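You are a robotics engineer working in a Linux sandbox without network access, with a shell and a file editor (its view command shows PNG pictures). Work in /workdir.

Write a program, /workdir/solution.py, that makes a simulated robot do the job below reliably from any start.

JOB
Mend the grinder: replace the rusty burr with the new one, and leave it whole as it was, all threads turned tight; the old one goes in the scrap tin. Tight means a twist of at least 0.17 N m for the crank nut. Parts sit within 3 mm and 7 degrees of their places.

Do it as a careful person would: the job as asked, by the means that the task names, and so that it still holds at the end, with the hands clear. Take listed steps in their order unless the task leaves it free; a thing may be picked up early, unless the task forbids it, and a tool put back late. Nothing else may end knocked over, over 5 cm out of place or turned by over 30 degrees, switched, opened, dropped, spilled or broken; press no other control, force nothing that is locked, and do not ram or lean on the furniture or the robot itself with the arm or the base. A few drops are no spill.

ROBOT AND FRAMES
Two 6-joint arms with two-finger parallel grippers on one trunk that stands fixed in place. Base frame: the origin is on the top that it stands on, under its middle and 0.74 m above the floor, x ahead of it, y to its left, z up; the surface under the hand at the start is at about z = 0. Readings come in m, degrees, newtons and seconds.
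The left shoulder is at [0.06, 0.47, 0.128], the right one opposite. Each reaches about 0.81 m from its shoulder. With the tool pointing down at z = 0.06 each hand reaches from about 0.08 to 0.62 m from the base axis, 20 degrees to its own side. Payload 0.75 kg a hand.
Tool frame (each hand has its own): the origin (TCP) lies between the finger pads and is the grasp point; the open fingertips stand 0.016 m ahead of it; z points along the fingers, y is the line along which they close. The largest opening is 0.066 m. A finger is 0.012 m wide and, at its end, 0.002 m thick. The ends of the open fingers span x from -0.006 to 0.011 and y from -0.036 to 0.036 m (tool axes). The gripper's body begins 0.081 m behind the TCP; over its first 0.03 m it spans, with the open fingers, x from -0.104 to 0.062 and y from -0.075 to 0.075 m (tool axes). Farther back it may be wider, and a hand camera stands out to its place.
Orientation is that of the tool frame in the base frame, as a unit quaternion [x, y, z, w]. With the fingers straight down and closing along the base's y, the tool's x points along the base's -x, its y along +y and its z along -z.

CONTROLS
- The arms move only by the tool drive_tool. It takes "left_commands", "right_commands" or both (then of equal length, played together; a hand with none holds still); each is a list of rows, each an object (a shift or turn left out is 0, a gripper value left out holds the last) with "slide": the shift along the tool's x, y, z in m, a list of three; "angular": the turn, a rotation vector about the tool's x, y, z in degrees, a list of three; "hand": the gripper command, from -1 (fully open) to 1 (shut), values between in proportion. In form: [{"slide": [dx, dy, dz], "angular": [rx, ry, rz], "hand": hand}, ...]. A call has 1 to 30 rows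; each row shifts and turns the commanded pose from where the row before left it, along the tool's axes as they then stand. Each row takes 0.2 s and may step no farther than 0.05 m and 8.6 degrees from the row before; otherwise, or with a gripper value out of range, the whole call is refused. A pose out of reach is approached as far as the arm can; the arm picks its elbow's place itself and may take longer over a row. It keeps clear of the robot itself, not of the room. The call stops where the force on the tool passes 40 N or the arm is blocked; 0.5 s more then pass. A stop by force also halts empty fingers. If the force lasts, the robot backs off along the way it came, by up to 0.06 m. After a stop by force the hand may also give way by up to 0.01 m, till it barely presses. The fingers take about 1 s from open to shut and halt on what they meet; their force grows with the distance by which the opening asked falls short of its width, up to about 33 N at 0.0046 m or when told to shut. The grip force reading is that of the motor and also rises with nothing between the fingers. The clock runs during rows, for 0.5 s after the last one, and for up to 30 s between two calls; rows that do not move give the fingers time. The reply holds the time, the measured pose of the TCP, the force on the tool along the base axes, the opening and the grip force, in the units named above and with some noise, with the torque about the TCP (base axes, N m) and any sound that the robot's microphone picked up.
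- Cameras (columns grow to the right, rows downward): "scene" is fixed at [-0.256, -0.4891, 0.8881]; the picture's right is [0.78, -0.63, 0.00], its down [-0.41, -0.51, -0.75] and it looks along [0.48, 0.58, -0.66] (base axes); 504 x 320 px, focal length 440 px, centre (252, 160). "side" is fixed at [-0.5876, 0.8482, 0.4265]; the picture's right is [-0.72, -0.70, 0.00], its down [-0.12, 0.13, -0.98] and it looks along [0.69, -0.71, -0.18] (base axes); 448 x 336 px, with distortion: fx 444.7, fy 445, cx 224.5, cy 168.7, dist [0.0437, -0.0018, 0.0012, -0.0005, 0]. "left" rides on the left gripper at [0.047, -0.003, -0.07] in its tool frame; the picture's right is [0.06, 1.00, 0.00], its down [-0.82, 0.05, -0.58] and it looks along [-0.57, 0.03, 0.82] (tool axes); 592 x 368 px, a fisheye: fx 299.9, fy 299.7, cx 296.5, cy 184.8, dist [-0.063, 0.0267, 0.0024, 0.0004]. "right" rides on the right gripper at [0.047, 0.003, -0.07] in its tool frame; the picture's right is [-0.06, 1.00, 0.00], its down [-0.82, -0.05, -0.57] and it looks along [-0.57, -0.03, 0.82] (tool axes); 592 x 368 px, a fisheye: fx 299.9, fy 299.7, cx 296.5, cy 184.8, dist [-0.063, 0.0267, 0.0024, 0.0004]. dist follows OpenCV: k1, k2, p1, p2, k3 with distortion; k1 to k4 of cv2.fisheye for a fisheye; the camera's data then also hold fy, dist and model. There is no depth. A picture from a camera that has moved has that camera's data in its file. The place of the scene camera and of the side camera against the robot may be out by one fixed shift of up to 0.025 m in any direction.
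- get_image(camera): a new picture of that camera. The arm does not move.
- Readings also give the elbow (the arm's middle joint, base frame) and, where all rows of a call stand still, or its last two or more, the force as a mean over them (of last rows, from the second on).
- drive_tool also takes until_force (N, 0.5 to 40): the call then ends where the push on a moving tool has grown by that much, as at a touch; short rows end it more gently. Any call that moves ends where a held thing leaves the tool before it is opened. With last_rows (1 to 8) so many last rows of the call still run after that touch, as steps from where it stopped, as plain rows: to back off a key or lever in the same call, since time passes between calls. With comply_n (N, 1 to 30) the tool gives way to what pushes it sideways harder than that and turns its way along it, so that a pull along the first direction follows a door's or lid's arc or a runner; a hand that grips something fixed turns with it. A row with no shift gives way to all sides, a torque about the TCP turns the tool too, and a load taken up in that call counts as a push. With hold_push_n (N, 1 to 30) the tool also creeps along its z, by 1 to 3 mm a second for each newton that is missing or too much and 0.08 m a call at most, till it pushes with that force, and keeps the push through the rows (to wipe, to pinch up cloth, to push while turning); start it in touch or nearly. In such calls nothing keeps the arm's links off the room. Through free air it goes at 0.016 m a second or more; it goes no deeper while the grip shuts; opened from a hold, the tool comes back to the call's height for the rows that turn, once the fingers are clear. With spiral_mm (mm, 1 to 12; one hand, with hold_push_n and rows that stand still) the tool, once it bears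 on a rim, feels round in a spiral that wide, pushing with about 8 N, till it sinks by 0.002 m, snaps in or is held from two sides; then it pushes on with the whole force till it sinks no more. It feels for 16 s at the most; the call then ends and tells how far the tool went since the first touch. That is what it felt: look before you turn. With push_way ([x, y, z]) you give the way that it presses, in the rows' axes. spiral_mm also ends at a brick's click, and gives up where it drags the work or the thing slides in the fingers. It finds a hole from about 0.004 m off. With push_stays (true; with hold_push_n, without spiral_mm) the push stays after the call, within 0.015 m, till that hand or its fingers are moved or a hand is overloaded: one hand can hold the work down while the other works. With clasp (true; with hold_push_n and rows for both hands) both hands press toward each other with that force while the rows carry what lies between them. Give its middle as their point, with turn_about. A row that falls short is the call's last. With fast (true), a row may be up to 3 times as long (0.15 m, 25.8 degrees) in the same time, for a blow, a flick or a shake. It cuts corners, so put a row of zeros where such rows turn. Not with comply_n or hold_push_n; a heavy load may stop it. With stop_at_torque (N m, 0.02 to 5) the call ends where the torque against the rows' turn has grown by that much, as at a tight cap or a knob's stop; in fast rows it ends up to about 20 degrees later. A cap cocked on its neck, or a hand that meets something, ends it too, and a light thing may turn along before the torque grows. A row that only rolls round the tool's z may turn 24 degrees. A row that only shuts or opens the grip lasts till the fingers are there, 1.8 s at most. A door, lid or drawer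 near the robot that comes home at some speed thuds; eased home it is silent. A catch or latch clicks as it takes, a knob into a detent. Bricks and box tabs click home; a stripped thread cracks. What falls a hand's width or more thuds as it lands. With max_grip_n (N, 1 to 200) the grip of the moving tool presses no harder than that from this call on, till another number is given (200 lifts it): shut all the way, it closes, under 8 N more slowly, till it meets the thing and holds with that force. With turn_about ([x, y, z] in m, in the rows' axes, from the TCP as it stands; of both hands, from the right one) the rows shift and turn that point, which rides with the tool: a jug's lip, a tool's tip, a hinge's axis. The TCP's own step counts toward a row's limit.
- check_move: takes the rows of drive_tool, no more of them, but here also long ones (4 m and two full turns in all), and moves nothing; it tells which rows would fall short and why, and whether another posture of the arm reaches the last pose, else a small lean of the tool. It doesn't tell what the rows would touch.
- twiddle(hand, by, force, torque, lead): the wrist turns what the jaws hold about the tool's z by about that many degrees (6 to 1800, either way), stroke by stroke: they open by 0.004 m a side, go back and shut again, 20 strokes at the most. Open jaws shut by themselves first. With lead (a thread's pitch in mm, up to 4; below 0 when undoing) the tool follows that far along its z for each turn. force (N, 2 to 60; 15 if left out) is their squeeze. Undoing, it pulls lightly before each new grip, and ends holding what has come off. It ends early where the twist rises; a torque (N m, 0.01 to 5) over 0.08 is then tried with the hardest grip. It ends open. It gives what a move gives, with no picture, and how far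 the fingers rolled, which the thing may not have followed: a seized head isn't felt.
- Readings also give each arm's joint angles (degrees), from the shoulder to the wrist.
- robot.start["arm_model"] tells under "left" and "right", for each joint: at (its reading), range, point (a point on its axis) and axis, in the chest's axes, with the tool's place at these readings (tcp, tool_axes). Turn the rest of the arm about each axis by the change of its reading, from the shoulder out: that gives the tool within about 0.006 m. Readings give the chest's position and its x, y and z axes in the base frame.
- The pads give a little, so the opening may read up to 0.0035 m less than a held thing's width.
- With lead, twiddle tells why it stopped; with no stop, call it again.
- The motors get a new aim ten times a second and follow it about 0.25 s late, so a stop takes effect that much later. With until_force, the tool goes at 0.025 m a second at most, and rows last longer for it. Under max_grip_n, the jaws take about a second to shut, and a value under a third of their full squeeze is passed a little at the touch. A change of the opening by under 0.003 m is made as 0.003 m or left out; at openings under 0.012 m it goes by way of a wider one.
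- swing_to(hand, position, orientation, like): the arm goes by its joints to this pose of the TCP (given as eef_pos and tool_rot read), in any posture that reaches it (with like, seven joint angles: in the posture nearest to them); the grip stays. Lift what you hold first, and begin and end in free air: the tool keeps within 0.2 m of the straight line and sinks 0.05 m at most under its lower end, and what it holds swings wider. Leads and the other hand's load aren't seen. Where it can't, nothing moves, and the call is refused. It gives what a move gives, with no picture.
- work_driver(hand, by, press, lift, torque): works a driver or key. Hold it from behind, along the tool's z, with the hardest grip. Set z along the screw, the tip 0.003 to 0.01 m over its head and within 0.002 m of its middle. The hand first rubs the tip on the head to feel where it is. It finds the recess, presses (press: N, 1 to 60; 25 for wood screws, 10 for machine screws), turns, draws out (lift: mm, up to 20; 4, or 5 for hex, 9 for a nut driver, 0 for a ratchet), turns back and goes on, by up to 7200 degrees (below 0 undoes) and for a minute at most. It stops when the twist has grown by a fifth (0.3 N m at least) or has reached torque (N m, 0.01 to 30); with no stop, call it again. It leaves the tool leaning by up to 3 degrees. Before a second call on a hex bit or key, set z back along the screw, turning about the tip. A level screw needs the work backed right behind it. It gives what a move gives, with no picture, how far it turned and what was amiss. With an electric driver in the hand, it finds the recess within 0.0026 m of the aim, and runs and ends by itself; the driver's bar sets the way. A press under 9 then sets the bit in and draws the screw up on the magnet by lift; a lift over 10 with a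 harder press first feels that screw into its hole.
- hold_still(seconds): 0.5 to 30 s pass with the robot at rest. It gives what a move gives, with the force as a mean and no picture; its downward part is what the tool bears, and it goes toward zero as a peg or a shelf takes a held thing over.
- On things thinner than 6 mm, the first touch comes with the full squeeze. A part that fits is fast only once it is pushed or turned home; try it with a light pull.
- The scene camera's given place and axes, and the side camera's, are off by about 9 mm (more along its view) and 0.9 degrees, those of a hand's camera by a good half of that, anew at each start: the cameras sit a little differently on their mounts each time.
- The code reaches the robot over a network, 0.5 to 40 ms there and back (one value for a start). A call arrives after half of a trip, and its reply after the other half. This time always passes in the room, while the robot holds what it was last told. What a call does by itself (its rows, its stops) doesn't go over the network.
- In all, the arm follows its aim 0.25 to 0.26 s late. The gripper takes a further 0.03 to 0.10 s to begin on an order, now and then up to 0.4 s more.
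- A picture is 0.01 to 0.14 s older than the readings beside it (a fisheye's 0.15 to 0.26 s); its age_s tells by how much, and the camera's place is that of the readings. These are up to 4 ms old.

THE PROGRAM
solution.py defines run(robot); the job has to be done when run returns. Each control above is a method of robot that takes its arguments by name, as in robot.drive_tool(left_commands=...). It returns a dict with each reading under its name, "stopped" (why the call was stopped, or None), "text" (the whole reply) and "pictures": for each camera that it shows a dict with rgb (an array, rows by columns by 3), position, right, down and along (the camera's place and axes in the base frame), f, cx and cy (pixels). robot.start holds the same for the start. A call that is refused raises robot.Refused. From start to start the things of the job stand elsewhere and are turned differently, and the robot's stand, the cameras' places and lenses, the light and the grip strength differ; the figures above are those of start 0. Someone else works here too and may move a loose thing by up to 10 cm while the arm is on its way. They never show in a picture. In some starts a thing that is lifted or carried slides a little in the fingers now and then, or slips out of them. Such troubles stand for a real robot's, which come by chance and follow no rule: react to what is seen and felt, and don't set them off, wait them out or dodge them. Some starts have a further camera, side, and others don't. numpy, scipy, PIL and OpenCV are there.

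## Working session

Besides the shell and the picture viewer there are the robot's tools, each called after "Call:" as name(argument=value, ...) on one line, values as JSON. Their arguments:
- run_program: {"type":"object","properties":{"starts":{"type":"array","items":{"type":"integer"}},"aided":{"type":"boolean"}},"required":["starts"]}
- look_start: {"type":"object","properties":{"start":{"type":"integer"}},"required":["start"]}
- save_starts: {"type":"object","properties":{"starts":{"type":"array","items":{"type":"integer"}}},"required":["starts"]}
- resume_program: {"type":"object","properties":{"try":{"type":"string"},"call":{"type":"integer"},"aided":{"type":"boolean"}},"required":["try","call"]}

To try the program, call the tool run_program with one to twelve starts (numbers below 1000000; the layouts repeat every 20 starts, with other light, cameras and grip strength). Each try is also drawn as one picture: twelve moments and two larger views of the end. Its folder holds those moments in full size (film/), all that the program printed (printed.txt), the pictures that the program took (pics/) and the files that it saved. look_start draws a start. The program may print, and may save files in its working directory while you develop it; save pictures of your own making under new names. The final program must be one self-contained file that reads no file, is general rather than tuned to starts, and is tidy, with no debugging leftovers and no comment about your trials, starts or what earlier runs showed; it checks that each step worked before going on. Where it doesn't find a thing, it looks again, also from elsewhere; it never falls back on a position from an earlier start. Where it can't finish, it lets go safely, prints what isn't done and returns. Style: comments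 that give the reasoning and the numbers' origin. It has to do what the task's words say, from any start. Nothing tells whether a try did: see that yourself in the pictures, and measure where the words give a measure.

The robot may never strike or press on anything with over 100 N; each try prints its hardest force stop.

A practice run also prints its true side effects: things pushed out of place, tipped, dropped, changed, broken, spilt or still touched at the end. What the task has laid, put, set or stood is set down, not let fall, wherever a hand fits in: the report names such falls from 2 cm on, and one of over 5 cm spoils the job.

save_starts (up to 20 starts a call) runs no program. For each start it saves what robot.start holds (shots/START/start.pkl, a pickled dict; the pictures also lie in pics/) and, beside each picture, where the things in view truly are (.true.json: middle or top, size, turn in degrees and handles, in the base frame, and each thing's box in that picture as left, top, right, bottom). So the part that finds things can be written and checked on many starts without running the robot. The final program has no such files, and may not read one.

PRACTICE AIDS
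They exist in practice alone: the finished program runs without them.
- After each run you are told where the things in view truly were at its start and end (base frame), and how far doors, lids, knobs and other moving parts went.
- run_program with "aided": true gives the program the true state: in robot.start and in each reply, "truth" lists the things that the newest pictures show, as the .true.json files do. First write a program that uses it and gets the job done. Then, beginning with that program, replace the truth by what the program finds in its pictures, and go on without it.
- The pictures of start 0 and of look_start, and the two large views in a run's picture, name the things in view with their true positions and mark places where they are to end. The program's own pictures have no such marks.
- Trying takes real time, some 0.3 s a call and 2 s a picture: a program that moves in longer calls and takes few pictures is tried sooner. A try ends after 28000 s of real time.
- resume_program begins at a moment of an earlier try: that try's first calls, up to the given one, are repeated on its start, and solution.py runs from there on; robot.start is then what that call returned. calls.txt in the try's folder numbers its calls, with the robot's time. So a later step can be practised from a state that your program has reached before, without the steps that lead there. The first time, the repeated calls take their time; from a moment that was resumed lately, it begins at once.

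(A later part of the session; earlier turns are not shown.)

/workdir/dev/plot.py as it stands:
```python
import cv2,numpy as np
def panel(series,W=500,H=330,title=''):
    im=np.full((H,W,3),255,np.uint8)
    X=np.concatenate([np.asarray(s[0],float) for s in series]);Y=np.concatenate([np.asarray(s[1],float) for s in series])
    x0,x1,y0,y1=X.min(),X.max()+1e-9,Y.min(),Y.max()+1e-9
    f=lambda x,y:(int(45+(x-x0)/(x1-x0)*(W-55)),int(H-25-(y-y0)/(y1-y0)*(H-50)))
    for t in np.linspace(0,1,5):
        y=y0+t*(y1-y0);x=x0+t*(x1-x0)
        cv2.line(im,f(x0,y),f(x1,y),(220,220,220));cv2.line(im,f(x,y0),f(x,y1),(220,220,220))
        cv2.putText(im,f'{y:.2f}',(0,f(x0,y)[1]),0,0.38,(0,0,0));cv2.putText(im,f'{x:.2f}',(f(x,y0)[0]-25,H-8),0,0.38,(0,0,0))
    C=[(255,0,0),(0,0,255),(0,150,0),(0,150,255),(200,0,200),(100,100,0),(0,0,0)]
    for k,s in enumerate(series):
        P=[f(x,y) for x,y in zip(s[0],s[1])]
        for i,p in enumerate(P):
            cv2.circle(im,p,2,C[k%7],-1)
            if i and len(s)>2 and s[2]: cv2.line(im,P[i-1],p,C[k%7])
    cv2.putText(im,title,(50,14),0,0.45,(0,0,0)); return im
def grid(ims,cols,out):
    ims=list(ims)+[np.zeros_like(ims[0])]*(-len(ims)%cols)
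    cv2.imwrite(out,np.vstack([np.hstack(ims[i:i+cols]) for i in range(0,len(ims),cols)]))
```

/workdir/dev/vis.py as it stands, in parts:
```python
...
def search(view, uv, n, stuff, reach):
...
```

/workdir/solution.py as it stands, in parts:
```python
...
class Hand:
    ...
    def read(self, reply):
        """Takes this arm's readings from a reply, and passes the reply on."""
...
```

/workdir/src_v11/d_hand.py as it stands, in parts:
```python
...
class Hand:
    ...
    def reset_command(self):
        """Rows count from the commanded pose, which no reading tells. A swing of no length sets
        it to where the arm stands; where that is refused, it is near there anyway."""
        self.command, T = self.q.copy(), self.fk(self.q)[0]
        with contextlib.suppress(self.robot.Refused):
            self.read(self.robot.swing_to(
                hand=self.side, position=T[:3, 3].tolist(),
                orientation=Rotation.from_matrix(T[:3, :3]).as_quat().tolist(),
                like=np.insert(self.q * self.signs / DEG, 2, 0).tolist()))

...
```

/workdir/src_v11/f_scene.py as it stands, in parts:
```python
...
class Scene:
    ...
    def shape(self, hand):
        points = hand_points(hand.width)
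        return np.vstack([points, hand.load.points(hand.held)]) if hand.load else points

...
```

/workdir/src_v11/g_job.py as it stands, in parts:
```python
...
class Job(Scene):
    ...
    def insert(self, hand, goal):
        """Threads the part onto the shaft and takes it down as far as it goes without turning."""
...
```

Call:
run_program(starts=[156,157,158,159,160,161,162,163,164,165,166,167])

```text
start 156: the program ran to its end; ended at 896 s after 540 calls; force stops 0; side effects: none; picture: runs/052_start156/film.png
truly, at the start (base frame, m): new burr middle [0.063, 0.24, 0.011], turned -167.0 degrees; grinder hopper middle [0.295, 0.05, 0.138], turned -90.0 degrees; grinder crank middle [0.295, 0.008, 0.189], turned -90.0 degrees; crank nut middle [0.295, 0.05, 0.188], turned -90.0 degrees; rusty burr middle [0.295, 0.05, 0.108], turned -90.0 degrees; scrap tin top [0.238, -0.222, 0.004], turned -111.0 degrees; scrap tin middle [0.238, -0.222, 0.013], turned -111.0 degrees
truly, at the end (base frame, m): new burr middle [0.295, 0.049, 0.108], turned -91.0 degrees; grinder hopper middle [0.295, 0.05, 0.138], turned -90.0 degrees; grinder crank middle [0.295, 0.008, 0.189], turned -90.0 degrees; crank nut middle [0.295, 0.05, 0.189], turned -18.0 degrees; rusty burr middle [0.235, -0.221, 0.015], turned -120.0 degrees; scrap tin top [0.238, -0.222, 0.004], turned -111.0 degrees; scrap tin middle [0.238, -0.222, 0.013], turned -111.0 degrees
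truly, parts that move: grinder drawer slides from 0 (shut) to 65 (open) mm: 0 at the start, 0 to 0 on the way, 0 at the end
The grinder is mended; its crank nut is turned to 0.27 N m.

start 157: the program ran to its end; ended at 916 s after 594 calls; force stops 0; side effects: none; picture: runs/052_start157/film.png
truly, at the start (base frame, m): new burr middle [0.239, 0.185, 0.011], turned -93.0 degrees; grinder hopper middle [0.295, -0.05, 0.138], turned -90.0 degrees; grinder crank middle [0.295, -0.092, 0.189], turned -90.0 degrees; crank nut middle [0.295, -0.05, 0.188], turned -90.0 degrees; rusty burr middle [0.295, -0.05, 0.108], turned -90.0 degrees; scrap tin top [0.252, -0.255, 0.004], turned -81.0 degrees; scrap tin middle [0.252, -0.255, 0.013], turned -81.0 degrees; grinder drawer middle [0.277, -0.05, 0.028], slid to 0.0 (shut 0.0, open 0.065)
truly, at the end (base frame, m): new burr middle [0.295, -0.05, 0.108], turned -90.0 degrees; grinder hopper middle [0.295, -0.05, 0.138], turned -88.0 degrees; grinder crank middle [0.295, -0.092, 0.189], turned -90.0 degrees; crank nut middle [0.295, -0.05, 0.189], turned -34.0 degrees; rusty burr middle [0.254, -0.254, 0.015], turned -121.0 degrees; scrap tin top [0.252, -0.255, 0.004], turned -81.0 degrees; scrap tin middle [0.252, -0.255, 0.013], turned -81.0 degrees
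truly, parts that move: grinder drawer slides from 0 (shut) to 65 (open) mm: 0 at the start, 0 to 0 on the way, 0 at the end
Trying again: the hopper does not go on.
The grinder is mended; its crank nut is turned to 0.27 N m.

start 158: the program ran to its end; ended at 1057 s after 731 calls; force stops 0; side effects: none; picture: runs/052_start158/film.png
truly, at the start (base frame, m): new burr middle [0.099, 0.261, 0.011], turned -103.0 degrees; grinder hopper middle [0.295, 0.15, 0.138], turned -90.0 degrees; grinder crank middle [0.295, 0.108, 0.189], turned -90.0 degrees; crank nut middle [0.295, 0.15, 0.188], turned -90.0 degrees; rusty burr middle [0.295, 0.15, 0.108], turned -90.0 degrees; scrap tin top [0.347, -0.196, 0.004], turned -122.0 degrees; grinder drawer middle [0.277, 0.15, 0.028], slid to 0.0 (shut 0.0, open 0.065); leaflet middle [0.509, 0.141, 0.133], turned -102.0 degrees; scrap tin middle [0.347, -0.196, 0.013], turned -122.0 degrees
truly, at the end (base frame, m): new burr middle [0.295, 0.15, 0.108], turned -88.0 degrees; grinder hopper middle [0.295, 0.15, 0.138], turned -91.0 degrees; grinder crank middle [0.295, 0.108, 0.189], turned -91.0 degrees; crank nut middle [0.295, 0.15, 0.189], turned -156.0 degrees; rusty burr middle [0.344, -0.196, 0.015], turned -120.0 degrees; scrap tin top [0.347, -0.195, 0.004], turned -122.0 degrees; scrap tin middle [0.347, -0.195, 0.013], turned -122.0 degrees; grinder drawer middle [0.277, 0.15, 0.028], slid to 0.0 (shut 0.0, open 0.065)
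truly, parts that move: grinder drawer slides from 0 (shut) to 65 (open) mm: 0 at the start, 0 to 0 on the way, 0 at the end
Trying again: the crank nut slipped out of the fingers.
Trying again: the left arm fell short.
Trying again: the crank nut does not lie as it did.
The grinder is mended; its crank nut is turned to 0.34 N m.

start 159: the program ran to its end; ended at 1089 s after 657 calls; force stops 0; side effects: none; picture: runs/052_start159/film.png
truly, at the start (base frame, m): new burr middle [0.34, 0.164, 0.011], turned 141.0 degrees; grinder hopper middle [0.245, 0.0, 0.138], turned -90.0 degrees; grinder crank middle [0.245, -0.042, 0.189], turned -90.0 degrees; crank nut middle [0.245, 0.0, 0.188], turned -90.0 degrees; rusty burr middle [0.245, 0.0, 0.108], turned -90.0 degrees; scrap tin top [0.262, -0.285, 0.004], turned -72.0 degrees; scrap tin middle [0.262, -0.285, 0.013], turned -72.0 degrees; grinder drawer middle [0.227, 0.0, 0.028], slid to 0.0 (shut 0.0, open 0.065); leaflet middle [0.551, 0.006, 0.133], turned -72.0 degrees
truly, at the end (base frame, m): new burr middle [0.245, 0.0, 0.108], turned 90.0 degrees; grinder hopper middle [0.245, 0.0, 0.138], turned -90.0 degrees; grinder crank middle [0.245, -0.042, 0.189], turned -90.0 degrees; crank nut middle [0.245, 0.0, 0.189], turned -40.0 degrees; rusty burr middle [0.261, -0.286, 0.015], turned -150.0 degrees; scrap tin top [0.262, -0.285, 0.004], turned -72.0 degrees; scrap tin middle [0.262, -0.285, 0.013], turned -72.0 degrees
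truly, parts that move: grinder drawer slides from 0 (shut) to 65 (open) mm: 0 at the start, 0 to 0 on the way, 0 at the end
Trying again: the new burr slipped out of the fingers.
Trying again: the new burr is not where it was.
Trying again: the new burr is not where it was.
Trying again: the new burr is not where it was.
The grinder is mended; its crank nut is turned to 0.27 N m.

start 160: the program ran to its end; ended at 840 s after 537 calls; force stops 0; side effects: none; picture: runs/052_start160/film.png
truly, at the start (base frame, m): new burr middle [0.186, 0.257, 0.011], turned 46.0 degrees; grinder hopper middle [0.245, 0.1, 0.138], turned -90.0 degrees; grinder crank middle [0.245, 0.058, 0.189], turned -90.0 degrees; crank nut middle [0.245, 0.1, 0.188], turned -90.0 degrees; rusty burr middle [0.245, 0.1, 0.108], turned -90.0 degrees; scrap tin top [0.239, -0.068, 0.004], turned 89.0 degrees; grinder drawer middle [0.227, 0.1, 0.028], slid to 0.0 (shut 0.0, open 0.065); leaflet middle [0.469, 0.013, 0.133], turned -97.0 degrees
truly, at the end (base frame, m): new burr middle [0.246, 0.099, 0.108], turned 91.0 degrees; grinder hopper middle [0.246, 0.1, 0.138], turned -90.0 degrees; grinder crank middle [0.245, 0.058, 0.189], turned -90.0 degrees; crank nut middle [0.245, 0.1, 0.189], turned -70.0 degrees; rusty burr middle [0.241, -0.07, 0.015], turned -30.0 degrees; scrap tin top [0.239, -0.068, 0.004], turned 89.0 degrees
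truly, parts that move: grinder drawer slides from 0 (shut) to 65 (open) mm: 0 at the start, 0 to 0 on the way, 0 at the end
The grinder is mended; its crank nut is turned to 0.29 N m.

start 161: the program ran to its end; ended at 852 s after 544 calls; force stops 0; side effects: none; picture: runs/052_start161/film.png
truly, at the start (base frame, m): new burr middle [0.094, 0.205, 0.011], turned 87.0 degrees; grinder hopper middle [0.245, 0.1, 0.138], turned -90.0 degrees; grinder crank middle [0.245, 0.058, 0.189], turned -90.0 degrees; crank nut middle [0.245, 0.1, 0.188], turned -90.0 degrees; rusty burr middle [0.245, 0.1, 0.108], turned -90.0 degrees; scrap tin top [0.185, -0.201, 0.004], turned -82.0 degrees; grinder drawer middle [0.227, 0.1, 0.028], slid to 0.0 (shut 0.0, open 0.065); leaflet middle [0.522, 0.113, 0.133], turned -80.0 degrees; scrap tin middle [0.185, -0.201, 0.013], turned -82.0 degrees
truly, at the end (base frame, m): new burr middle [0.245, 0.1, 0.108], turned 90.0 degrees; grinder hopper middle [0.245, 0.1, 0.138], turned -90.0 degrees; grinder crank middle [0.245, 0.058, 0.189], turned -90.0 degrees; crank nut middle [0.245, 0.1, 0.189], turned -8.0 degrees; rusty burr middle [0.187, -0.199, 0.015], turned -92.0 degrees; scrap tin top [0.185, -0.201, 0.004], turned -82.0 degrees; scrap tin middle [0.185, -0.201, 0.013], turned -82.0 degrees
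truly, parts that move: grinder drawer slides from 0 (shut) to 65 (open) mm: 0 at the start, 0 to 0 on the way, 0 at the end
Trying again: the new burr does not lie as it did.
The grinder is mended; its crank nut is turned to 0.30 N m.

start 162: the program ran to its end; ended at 896 s after 570 calls; force stops 0; side effects: none; picture: runs/052_start162/film.png
truly, at the start (base frame, m): new burr middle [0.257, 0.276, 0.011], turned 43.0 degrees; grinder hopper middle [0.195, 0.0, 0.138], turned -90.0 degrees; grinder crank middle [0.195, -0.042, 0.189], turned -90.0 degrees; crank nut middle [0.195, 0.0, 0.188], turned -90.0 degrees; rusty burr middle [0.195, 0.0, 0.108], turned -90.0 degrees; scrap tin top [0.273, -0.288, 0.004], turned -51.0 degrees; grinder drawer middle [0.177, 0.0, 0.028], slid to 0.0 (shut 0.0, open 0.065); scrap tin middle [0.273, -0.288, 0.013], turned -51.0 degrees; leaflet middle [0.536, -0.053, 0.133], turned -96.0 degrees
truly, at the end (base frame, m): new burr middle [0.195, 0.0, 0.108], turned 90.0 degrees; grinder hopper middle [0.195, 0.0, 0.138], turned -90.0 degrees; grinder crank middle [0.195, -0.042, 0.189], turned -91.0 degrees; crank nut middle [0.195, 0.0, 0.189], turned -16.0 degrees; rusty burr middle [0.276, -0.286, 0.015], turned -149.0 degrees; scrap tin top [0.273, -0.288, 0.004], turned -51.0 degrees; scrap tin middle [0.273, -0.288, 0.013], turned -51.0 degrees
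truly, parts that move: grinder drawer slides from 0 (shut) to 65 (open) mm: 0 at the start, 0 to 0 on the way, 0 at the end
Trying again: the hopper does not lie as it did.
The grinder is mended; its crank nut is turned to 0.26 N m.

start 163: the program ran to its end; ended at 1411 s after 937 calls; force stops 0; side effects: none; picture: runs/052_start163/film.png
truly, at the start (base frame, m): new burr middle [0.124, -0.052, 0.011], turned -66.0 degrees; grinder hopper middle [0.195, 0.1, 0.138], turned -90.0 degrees; grinder crank middle [0.195, 0.058, 0.189], turned -90.0 degrees; crank nut middle [0.195, 0.1, 0.188], turned -90.0 degrees; rusty burr middle [0.195, 0.1, 0.108], turned -90.0 degrees; scrap tin top [0.121, -0.204, 0.004], turned -119.0 degrees; leaflet middle [0.402, -0.009, 0.133], turned -91.0 degrees; grinder drawer middle [0.177, 0.1, 0.028], slid to 0.0 (shut 0.0, open 0.065); scrap tin middle [0.121, -0.204, 0.013], turned -119.0 degrees
truly, at the end (base frame, m): new burr middle [0.195, 0.1, 0.108], turned -90.0 degrees; grinder hopper middle [0.195, 0.1, 0.138], turned -90.0 degrees; grinder crank middle [0.195, 0.058, 0.189], turned -91.0 degrees; crank nut middle [0.195, 0.1, 0.189], turned 43.0 degrees; rusty burr middle [0.119, -0.203, 0.015], turned -91.0 degrees; scrap tin top [0.121, -0.204, 0.004], turned -119.0 degrees; scrap tin middle [0.121, -0.204, 0.013], turned -119.0 degrees
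truly, parts that move: grinder drawer slides from 0 (shut) to 65 (open) mm: 0 at the start, 0 to 0 on the way, 0 at the end
Trying again: the crank does not lie as it did.
The grinder is mended; its crank nut is turned to 0.33 N m.

start 164: the program ran to its end; ended at 846 s after 530 calls; force stops 0; side effects: none; picture: runs/052_start164/film.png
truly, at the start (base frame, m): new burr middle [0.196, 0.165, 0.011], turned -137.0 degrees; grinder hopper middle [0.245, 0.0, 0.138], turned -90.0 degrees; grinder crank middle [0.245, -0.042, 0.189], turned -90.0 degrees; crank nut middle [0.245, 0.0, 0.188], turned -90.0 degrees; rusty burr middle [0.245, 0.0, 0.108], turned -90.0 degrees; scrap tin top [0.132, -0.24, 0.004], turned -128.0 degrees; grinder drawer middle [0.227, 0.0, 0.028], slid to 0.0 (shut 0.0, open 0.065); scrap tin middle [0.132, -0.24, 0.013], turned -128.0 degrees; leaflet middle [0.551, 0.067, 0.133], turned -92.0 degrees
truly, at the end (base frame, m): new burr middle [0.245, 0.0, 0.108], turned -90.0 degrees; grinder hopper middle [0.245, 0.0, 0.138], turned -90.0 degrees; grinder crank middle [0.245, -0.042, 0.189], turned -90.0 degrees; crank nut middle [0.245, 0.0, 0.189], turned 41.0 degrees; rusty burr middle [0.13, -0.242, 0.015], turned -120.0 degrees; scrap tin top [0.132, -0.24, 0.004], turned -128.0 degrees; scrap tin middle [0.132, -0.24, 0.013], turned -128.0 degrees
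truly, parts that move: grinder drawer slides from 0 (shut) to 65 (open) mm: 0 at the start, 0 to 0 on the way, 0 at the end
The grinder is mended; its crank nut is turned to 0.26 N m.

start 165: the program ran to its end; ended at 900 s after 578 calls; force stops 0; side effects: none; picture: runs/052_start165/film.png
truly, at the start (base frame, m): new burr middle [0.359, 0.216, 0.011], turned 31.0 degrees; grinder hopper middle [0.295, 0.05, 0.138], turned -90.0 degrees; grinder crank middle [0.295, 0.008, 0.189], turned -90.0 degrees; crank nut middle [0.295, 0.05, 0.188], turned -90.0 degrees; rusty burr middle [0.295, 0.05, 0.108], turned -90.0 degrees; scrap tin top [0.41, -0.21, 0.004], turned -73.0 degrees; scrap tin middle [0.41, -0.21, 0.013], turned -73.0 degrees
truly, at the end (base frame, m): new burr middle [0.296, 0.049, 0.108], turned -90.0 degrees; grinder hopper middle [0.295, 0.05, 0.138], turned -90.0 degrees; grinder crank middle [0.295, 0.008, 0.189], turned -90.0 degrees; crank nut middle [0.295, 0.05, 0.189], turned -16.0 degrees; rusty burr middle [0.411, -0.214, 0.015], turned -151.0 degrees; scrap tin top [0.41, -0.21, 0.004], turned -73.0 degrees; scrap tin middle [0.41, -0.21, 0.013], turned -73.0 degrees
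truly, parts that move: grinder drawer slides from 0 (shut) to 65 (open) mm: 0 at the start, 0 to 0 on the way, 0 at the end
Trying again: the fingers did not close on the rusty burr.
The grinder is mended; its crank nut is turned to 0.30 N m.

start 166: the program ran to its end; ended at 925 s after 583 calls; force stops 0; side effects: none; picture: runs/052_start166/film.png
truly, at the start (base frame, m): new burr middle [0.165, 0.362, 0.011], turned -178.0 degrees; grinder hopper middle [0.195, 0.05, 0.138], turned -90.0 degrees; grinder crank middle [0.195, 0.008, 0.189], turned -90.0 degrees; crank nut middle [0.195, 0.05, 0.188], turned -90.0 degrees; rusty burr middle [0.195, 0.05, 0.108], turned -90.0 degrees; scrap tin top [0.136, -0.172, 0.004], turned -53.0 degrees; leaflet middle [0.435, 0.114, 0.133], turned -94.0 degrees; grinder drawer middle [0.177, 0.05, 0.028], slid to 0.0 (shut 0.0, open 0.065)
truly, at the end (base frame, m): new burr middle [0.195, 0.05, 0.108], turned 90.0 degrees; grinder hopper middle [0.195, 0.051, 0.138], turned -94.0 degrees; grinder crank middle [0.194, 0.008, 0.189], turned -92.0 degrees; crank nut middle [0.195, 0.05, 0.189], turned -29.0 degrees; rusty burr middle [0.135, -0.171, 0.015], turned -89.0 degrees; scrap tin top [0.136, -0.172, 0.004], turned -53.0 degrees
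truly, parts that move: grinder drawer slides from 0 (shut) to 65 (open) mm: 0 at the start, 0 to 0 on the way, 0 at the end
The grinder is mended; its crank nut is turned to 0.30 N m.

start 167: the program ran to its end; ended at 867 s after 579 calls; force stops 0; side effects: none; picture: runs/052_start167/film.png
truly, at the start (base frame, m): new burr middle [0.385, 0.011, 0.011], turned -174.0 degrees; grinder hopper middle [0.245, -0.05, 0.138], turned -90.0 degrees; grinder crank middle [0.245, -0.092, 0.189], turned -90.0 degrees; crank nut middle [0.245, -0.05, 0.188], turned -90.0 degrees; rusty burr middle [0.245, -0.05, 0.108], turned -90.0 degrees; scrap tin top [0.388, -0.254, 0.004], turned -89.0 degrees; grinder drawer middle [0.227, -0.05, 0.028], slid to 0.0 (shut 0.0, open 0.065); scrap tin middle [0.388, -0.254, 0.013], turned -89.0 degrees
truly, at the end (base frame, m): new burr middle [0.245, -0.051, 0.108], turned -90.0 degrees; grinder hopper middle [0.245, -0.05, 0.138], turned -88.0 degrees; grinder crank middle [0.245, -0.092, 0.189], turned -90.0 degrees; crank nut middle [0.245, -0.05, 0.189], turned -16.0 degrees; rusty burr middle [0.389, -0.252, 0.015], turned -150.0 degrees; scrap tin top [0.388, -0.254, 0.004], turned -89.0 degrees; scrap tin middle [0.388, -0.254, 0.013], turned -89.0 degrees
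truly, parts that move: grinder drawer slides from 0 (shut) to 65 (open) mm: 0 at the start, 0 to 0 on the way, 0 at the end
The grinder is mended; its crank nut is turned to 0.27 N m.
```

```bash
cd /workdir && cmp solution.py final_052.py && cmp solution.py runs/052_start163/solution.py && echo same; ls runs/052_start163/film; cat runs/052_start163/printed.txt | cut -c1-200; cat runs/052_start158/printed.txt | cut -c1-200
```

```text
same
00_0s.png
01_46s.png
02_101s.png
03_166s.png
04_248s.png
05_346s.png
06_474s.png
07_654s.png
08_856s.png
09_1056s.png
10_1238s.png
11_1411s.png
Trying again: the crank does not lie as it did.
The grinder is mended; its crank nut is turned to 0.33 N m.
Trying again: the crank nut slipped out of the fingers.
Trying again: the left arm fell short.
Trying again: the crank nut does not lie as it did.
The grinder is mended; its crank nut is turned to 0.34 N m.
```

View /workdir/runs/052_start163/film.png

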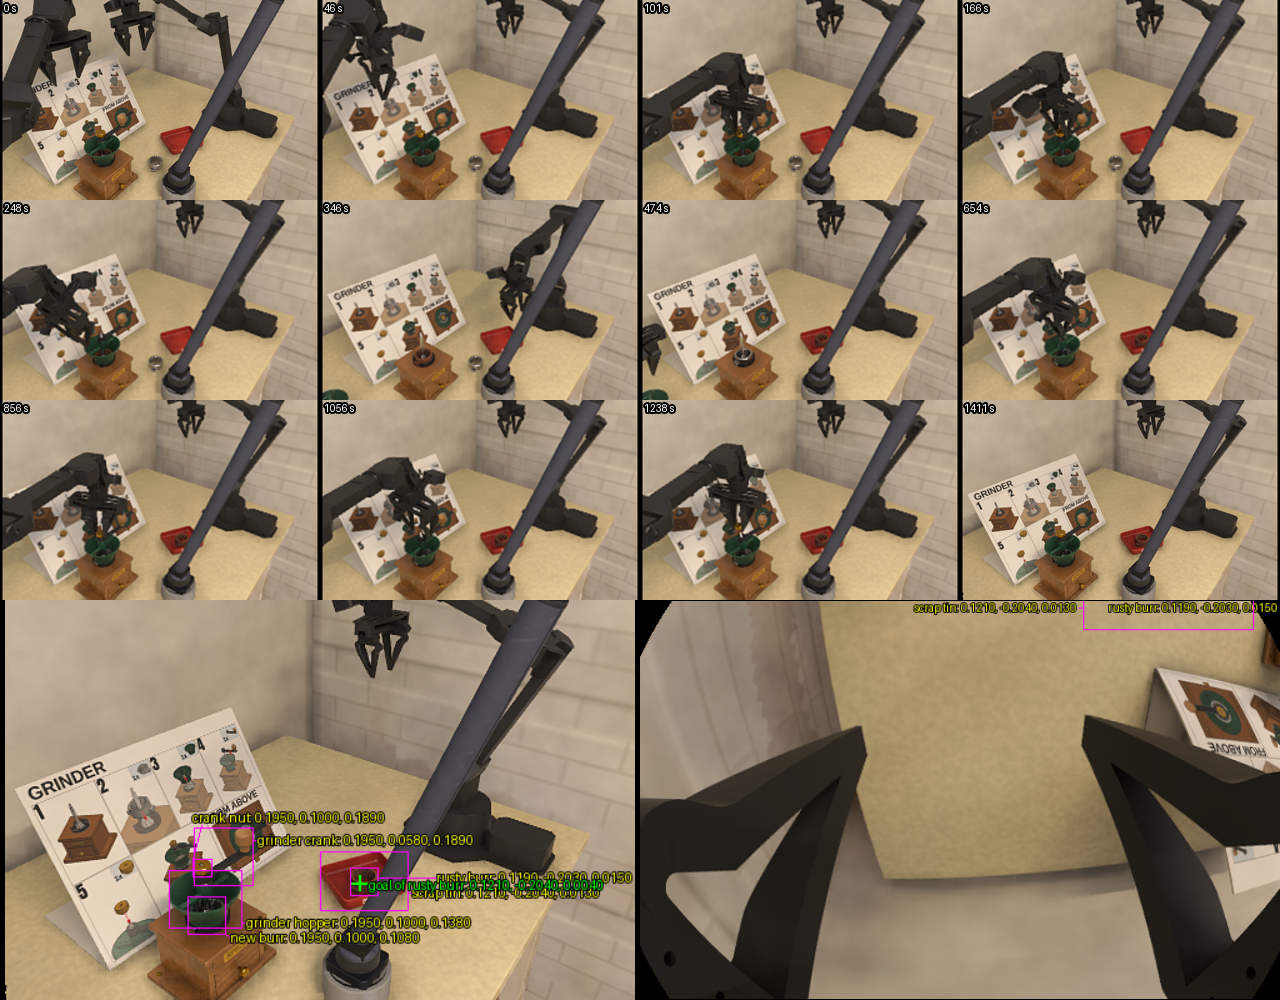

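```bash
cd /workdir && python3 - <<'EOF'
import glob,cv2,numpy as np,re,sys
sys.path.insert(0,'dev')
from plot import grid
calls=[l.split() for l in open('runs/052_start163/calls.txt') if l[0].isdigit()]
times=[float(c[1]) for c in calls if c[3]=='get_image']
P=sorted([p for p in glob.glob('runs/052_start163/pics/*.png') if '/000_' not in p],key=lambda p:int(re.findall(r'(\d+)_(?:left|right)',p)[0]))
print(len(P),len(times))
ims=[]
for p,t in zip(P,times):
    if t>660:
        im=cv2.imread(p)[::-1,::-1]; im=cv2.resize(np.ascontiguousarray(im[20:368,110:480]),(266,250)); cv2.putText(im,f'{t:.0f}s {p.split("/")[-1][:-4]}',(3,14),0,0.5,(0,255,255),1); ims.append(im)
print(len(ims)); grid(ims[:36],6,'v/a.png')
EOF
```

```text
104 104
45
```

View /workdir/v/a.png

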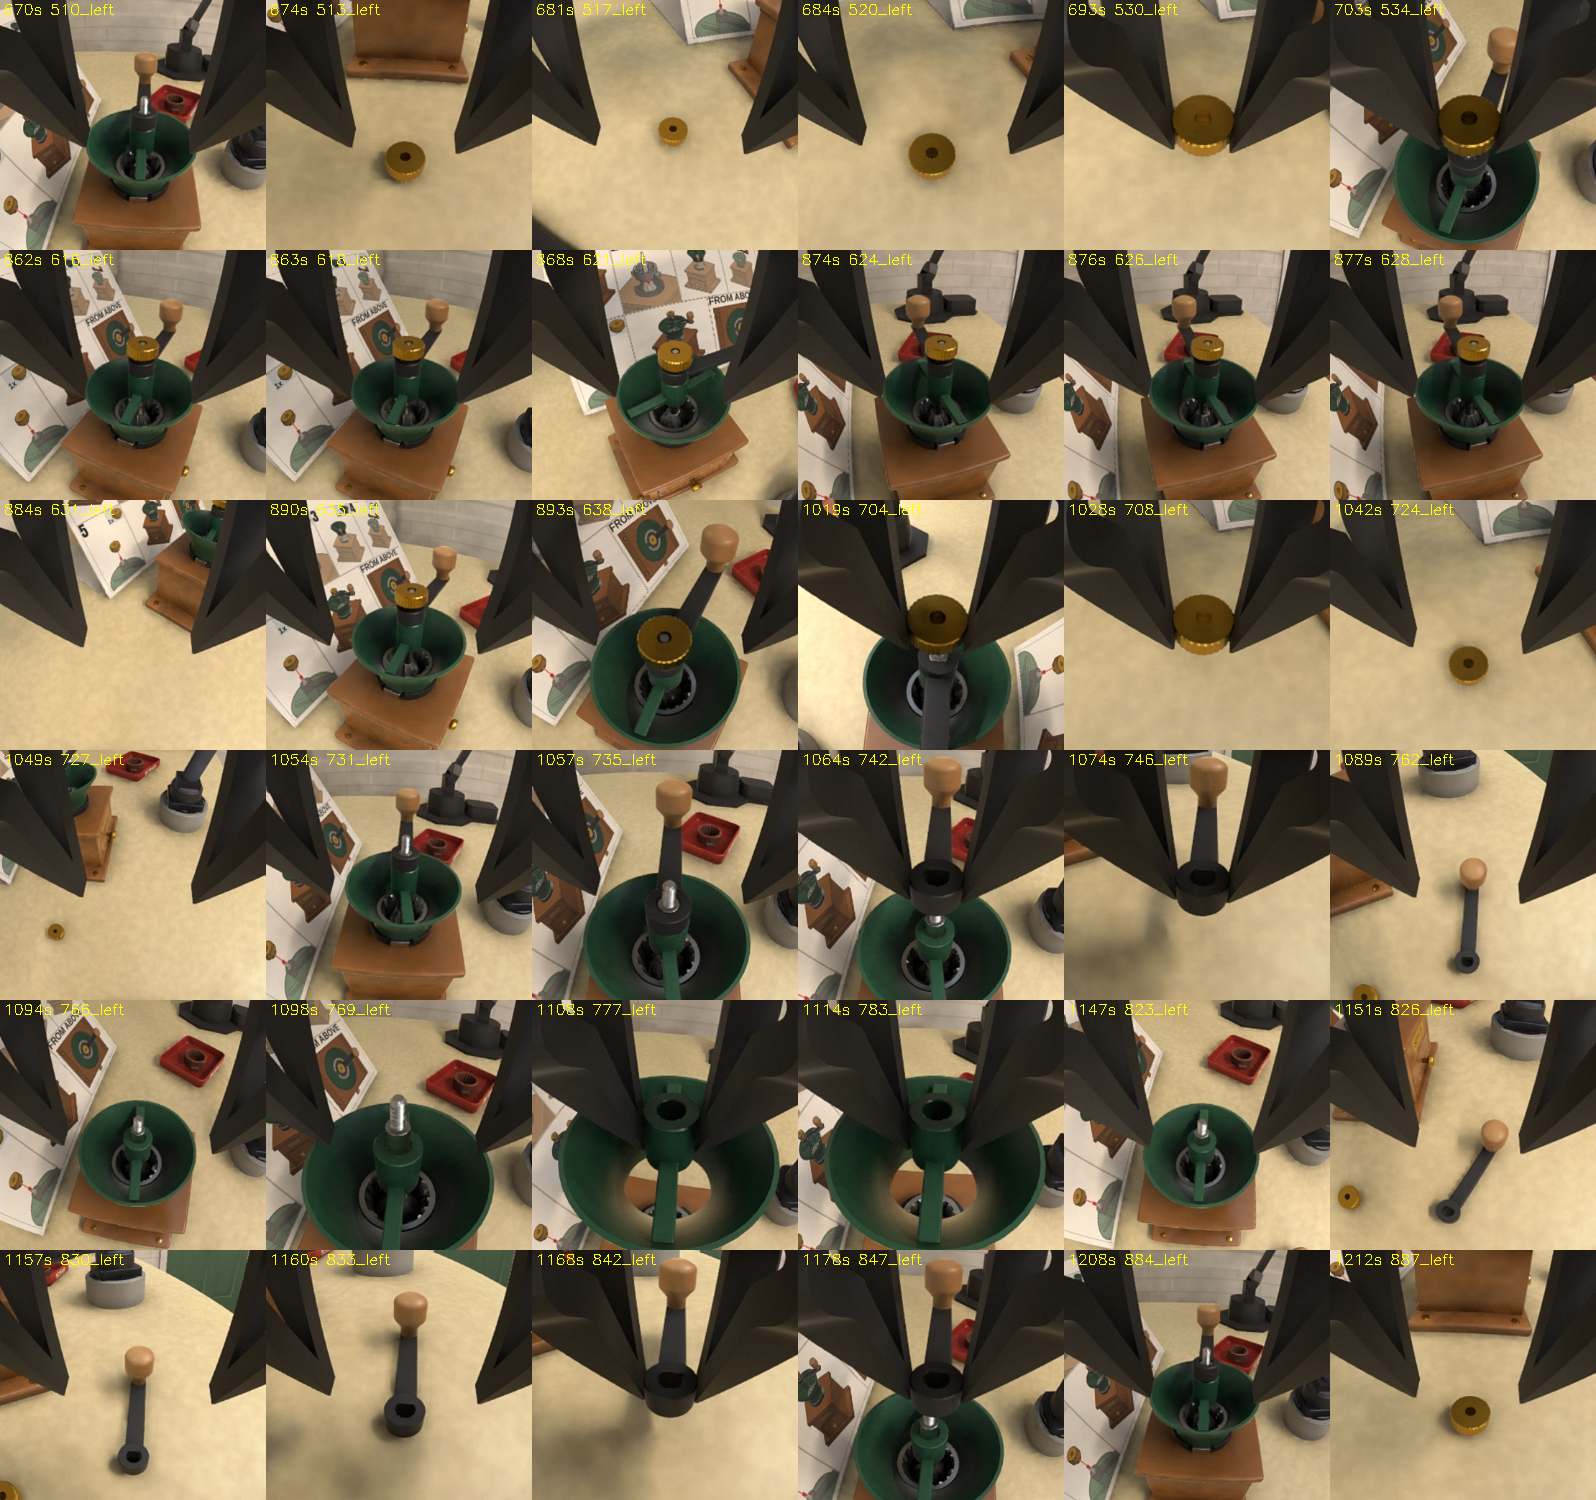

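```bash
cd /workdir && python3 - <<'EOF'
import glob,cv2,numpy as np,re,sys
sys.path.insert(0,'dev')
from plot import grid
ims=[]
for s in range(156,168):
    p=sorted(glob.glob(f'runs/052_start{s}/film/*.png'))[-1]; im=cv2.imread(p); im=cv2.resize(im,(400,int(400*im.shape[0]/im.shape[1]))); im=cv2.resize(im,(400,270)); cv2.putText(im,f'{s} {p.split("_")[-1][:-4]}',(3,16),0,0.55,(0,255,255),2); ims.append(im)
grid(ims,4,'v/a.png')
calls=[l.split() for l in open('runs/052_start158/calls.txt') if l[0].isdigit()]
print([ (c[0],c[1]) for c in calls if c[3]=='swing_to'])
times=[float(c[1]) for c in calls if c[3]=='get_image']
P=sorted([p for p in glob.glob('runs/052_start158/pics/*.png') if '/000_' not in p],key=lambda p:int(re.findall(r'(\d+)_(?:left|right)',p)[0]))
print([(round(t),p.split('/')[-1][:-4]) for p,t in zip(P,times)])
EOF
```

```text
[('1', '1.0'), ('2', '1.9'), ('496', '693.4'), ('549', '769.8'), ('705', '1023.5')]
[(6, '006_left'), (13, '010_left'), (19, '014_left'), (22, '017_left'), (26, '021_left'), (35, '026_right'), (39, '030_right'), (43, '033_right'), (47, '037_right'), (51, '040_right'), (79, '045_left'), (83, '050_left'), (86, '053_left'), (205, '121_left'), (214, '126_left'), (228, '143_left'), (234, '146_left'), (241, '151_left'), (244, '154_left'), (251, '161_left'), (260, '166_left'), (274, '183_left'), (279, '186_left'), (289, '192_left'), (292, '195_left'), (303, '204_left'), (313, '208_left'), (330, '227_left'), (338, '232_right'), (350, '236_left'), (354, '240_left'), (358, '244_left'), (368, '250_left'), (375, '253_left'), (389, '268_left'), (403, '274_right'), (410, '278_right'), (413, '281_right'), (424, '294_right'), (432, '298_right'), (447, '315_right'), (457, '319_left'), (465, '324_left'), (467, '327_left'), (475, '334_left'), (490, '340_left'),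 (514, '370_left'), (520, '374_left'), (528, '378_left'), (531, '381_left'), (541, '391_left'), (556, '398_left'), (592, '441_left'), (597, '444_left'), (604, '448_left'), (606, '451_left'), (614, '460_left'), (625, '464_left'), (667, '518_left'), (671, '521_left'), (679, '526_left'), (682, '529_left'), (690, '538_left'), (699, '546_left'), (709, '549_left'), (714, '554_left'), (717, '557_left'), (728, '569_left'), (738, '573_left'), (750, '585_left'), (759, '589_left'), (767, '593_left'), (787, '602_left'), (796, '607_left'), (799, '611_left'), (807, '619_left'), (816, '623_left'), (830, '638_left'), (835, '642_left'), (841, '649_left'), (846, '653_left'), (849, '656_left'), (859, '666_left'), (869, '670_left'), (1039, '771_left'), (1040, '773_left'), (1042, '776_left'), (1043, '778_left'), (1052, '782_right')]
```

View /workdir/v/a.png

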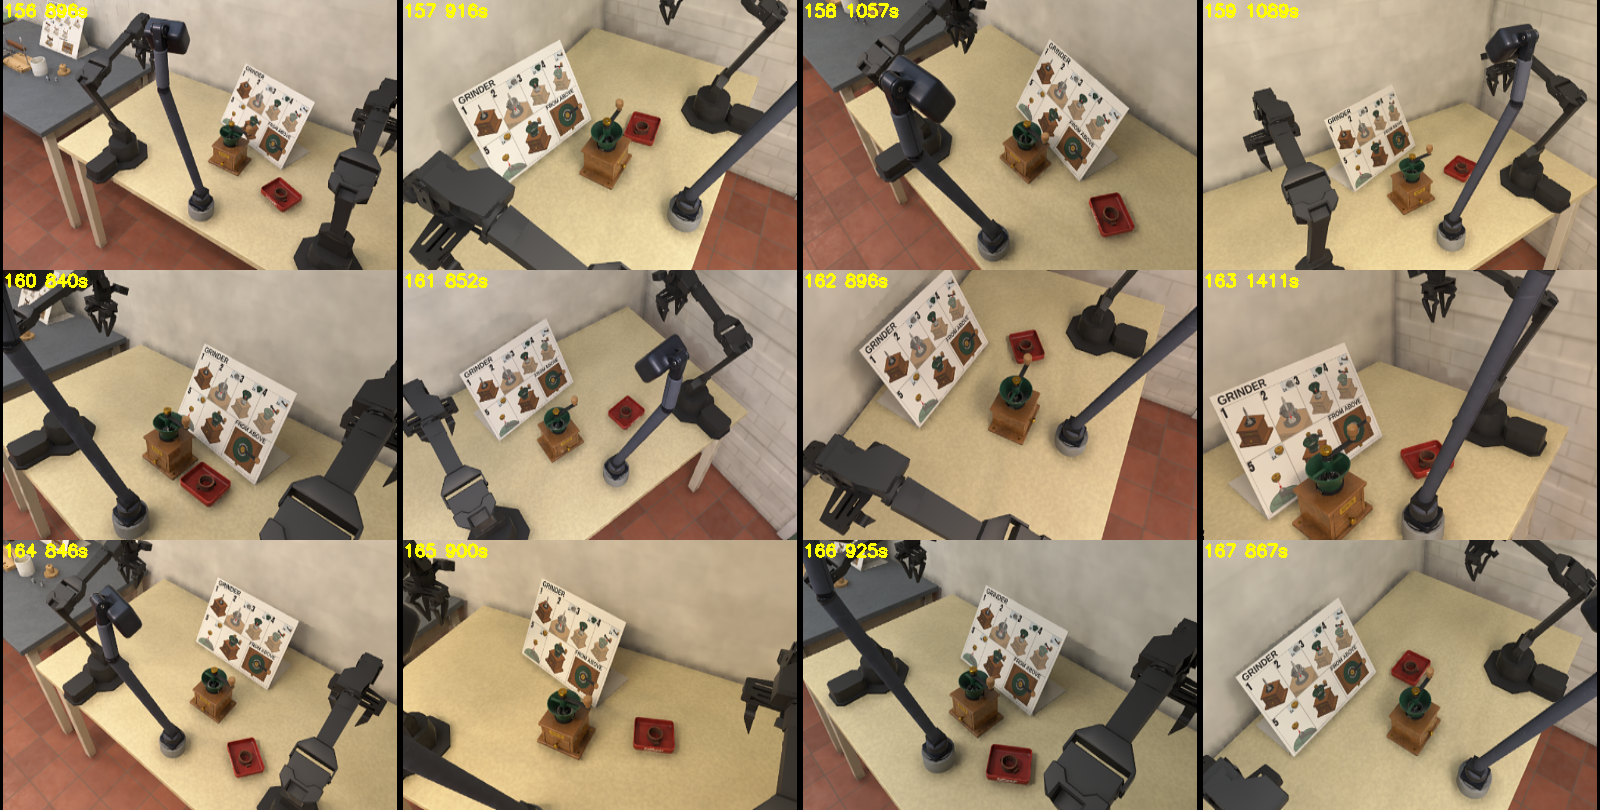

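```bash
cd /workdir && python3 - <<'EOF'
import cv2,numpy as np,sys
sys.path.insert(0,'dev')
from plot import grid
ims=[]
for t,n in [(690,'538'),(699,'546'),(709,'549'),(714,'554'),(717,'557'),(728,'569'),(738,'573'),(750,'585'),(759,'589'),(767,'593'),(787,'602'),(796,'607'),(799,'611'),(807,'619'),(816,'623'),(830,'638')]:
    im=np.ascontiguousarray(cv2.imread(f'runs/052_start158/pics/{n}_left.png')[::-1,::-1]); im=cv2.resize(im,(400,249)); cv2.putText(im,f'{t}s',(3,16),0,0.55,(0,255,255),2); ims.append(im)
grid(ims,4,'v/a.png')
EOF
python3 - <<'EOF'
import tokenize,re,ast
src=open('/workdir/solution.py').read()
pat=re.compile(r'\b(trial|layout|earlier|debug|TODO|FIXME|start \d|runs? \d|practice|aided)\b',re.I)
print([ (i+1,l) for i,l in enumerate(src.splitlines()) if pat.search(l)])
tree=ast.parse(src)
names={n.id for n in ast.walk(tree) if isinstance(n,ast.Name) and isinstance(n.ctx,ast.Load)}|{n.attr for n in ast.walk(tree) if isinstance(n,ast.Attribute)}
print('unused defs',[n.name for n in ast.walk(tree) if isinstance(n,(ast.FunctionDef,ast.ClassDef)) and n.name not in names and not n.name.startswith('__')])
print('imports',[ast.unparse(n) for n in tree.body if isinstance(n,(ast.Import,ast.ImportFrom))])
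EOF
cmp solution.py runs/052_start156/solution.py && echo "solution.py is the file that was tried"
```

```text
[]
unused defs ['run']
imports ['import contextlib', 'import functools', 'import itertools', 'import math', 'from collections import Counter, namedtuple', 'import cv2', 'import numpy as np', 'from numpy.linalg import inv', 'from scipy.optimize import nnls', 'from scipy.spatial.transform import Rotation']
solution.py is the file that was tried
```

View /workdir/v/a.png

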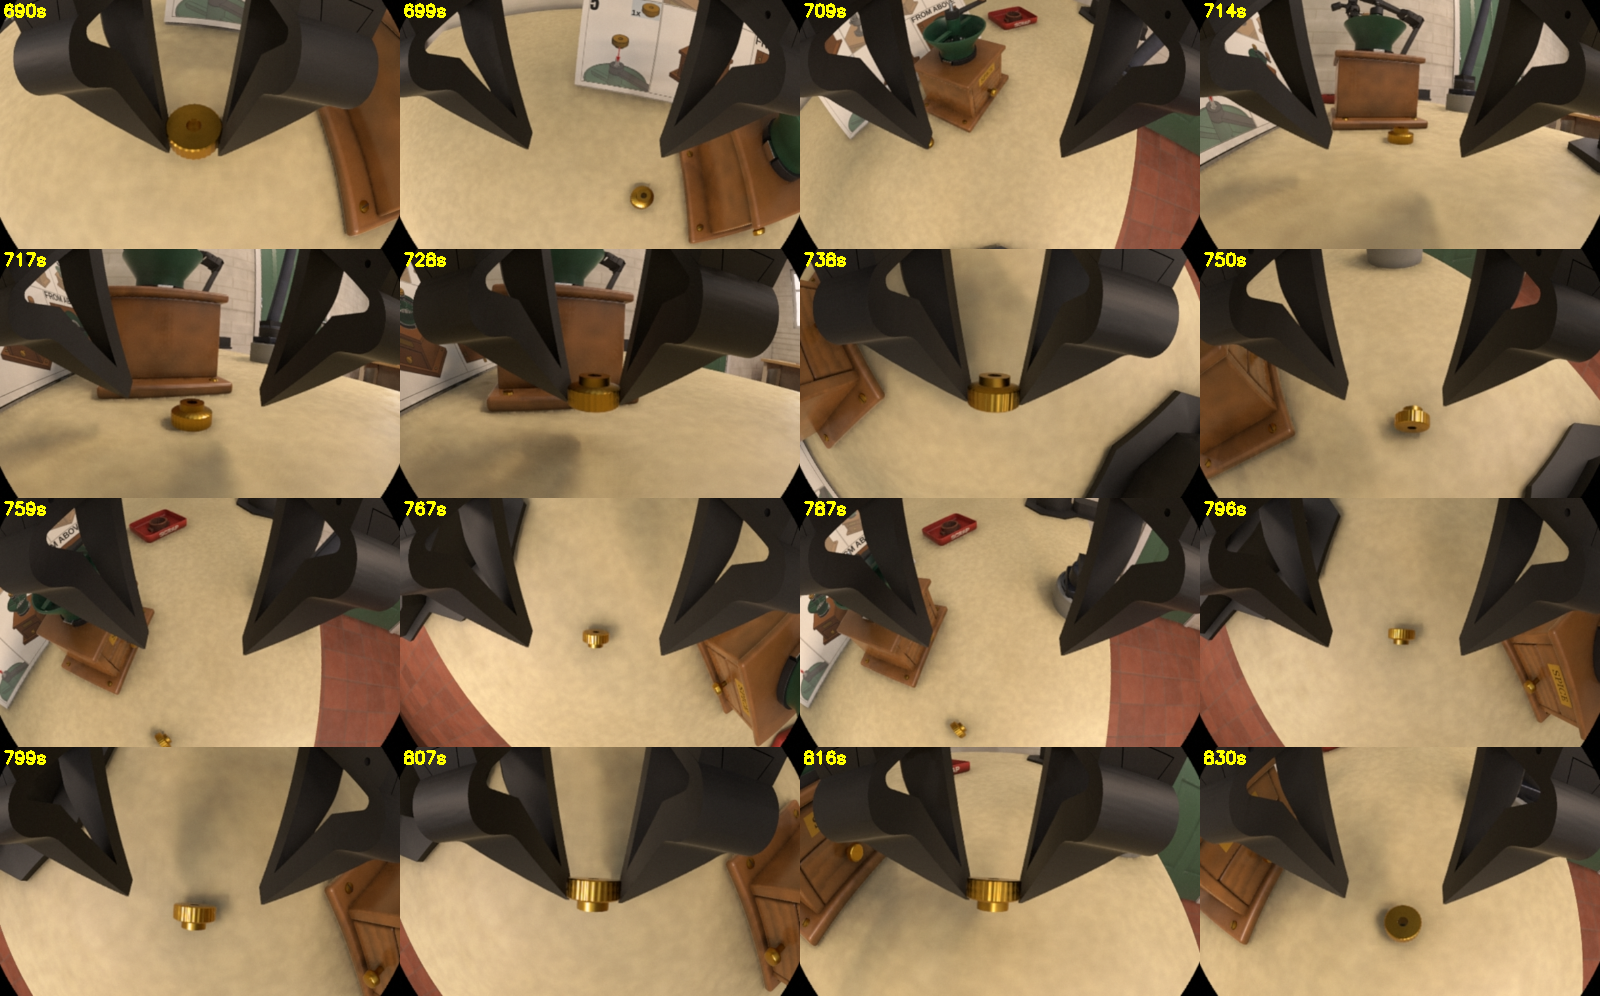

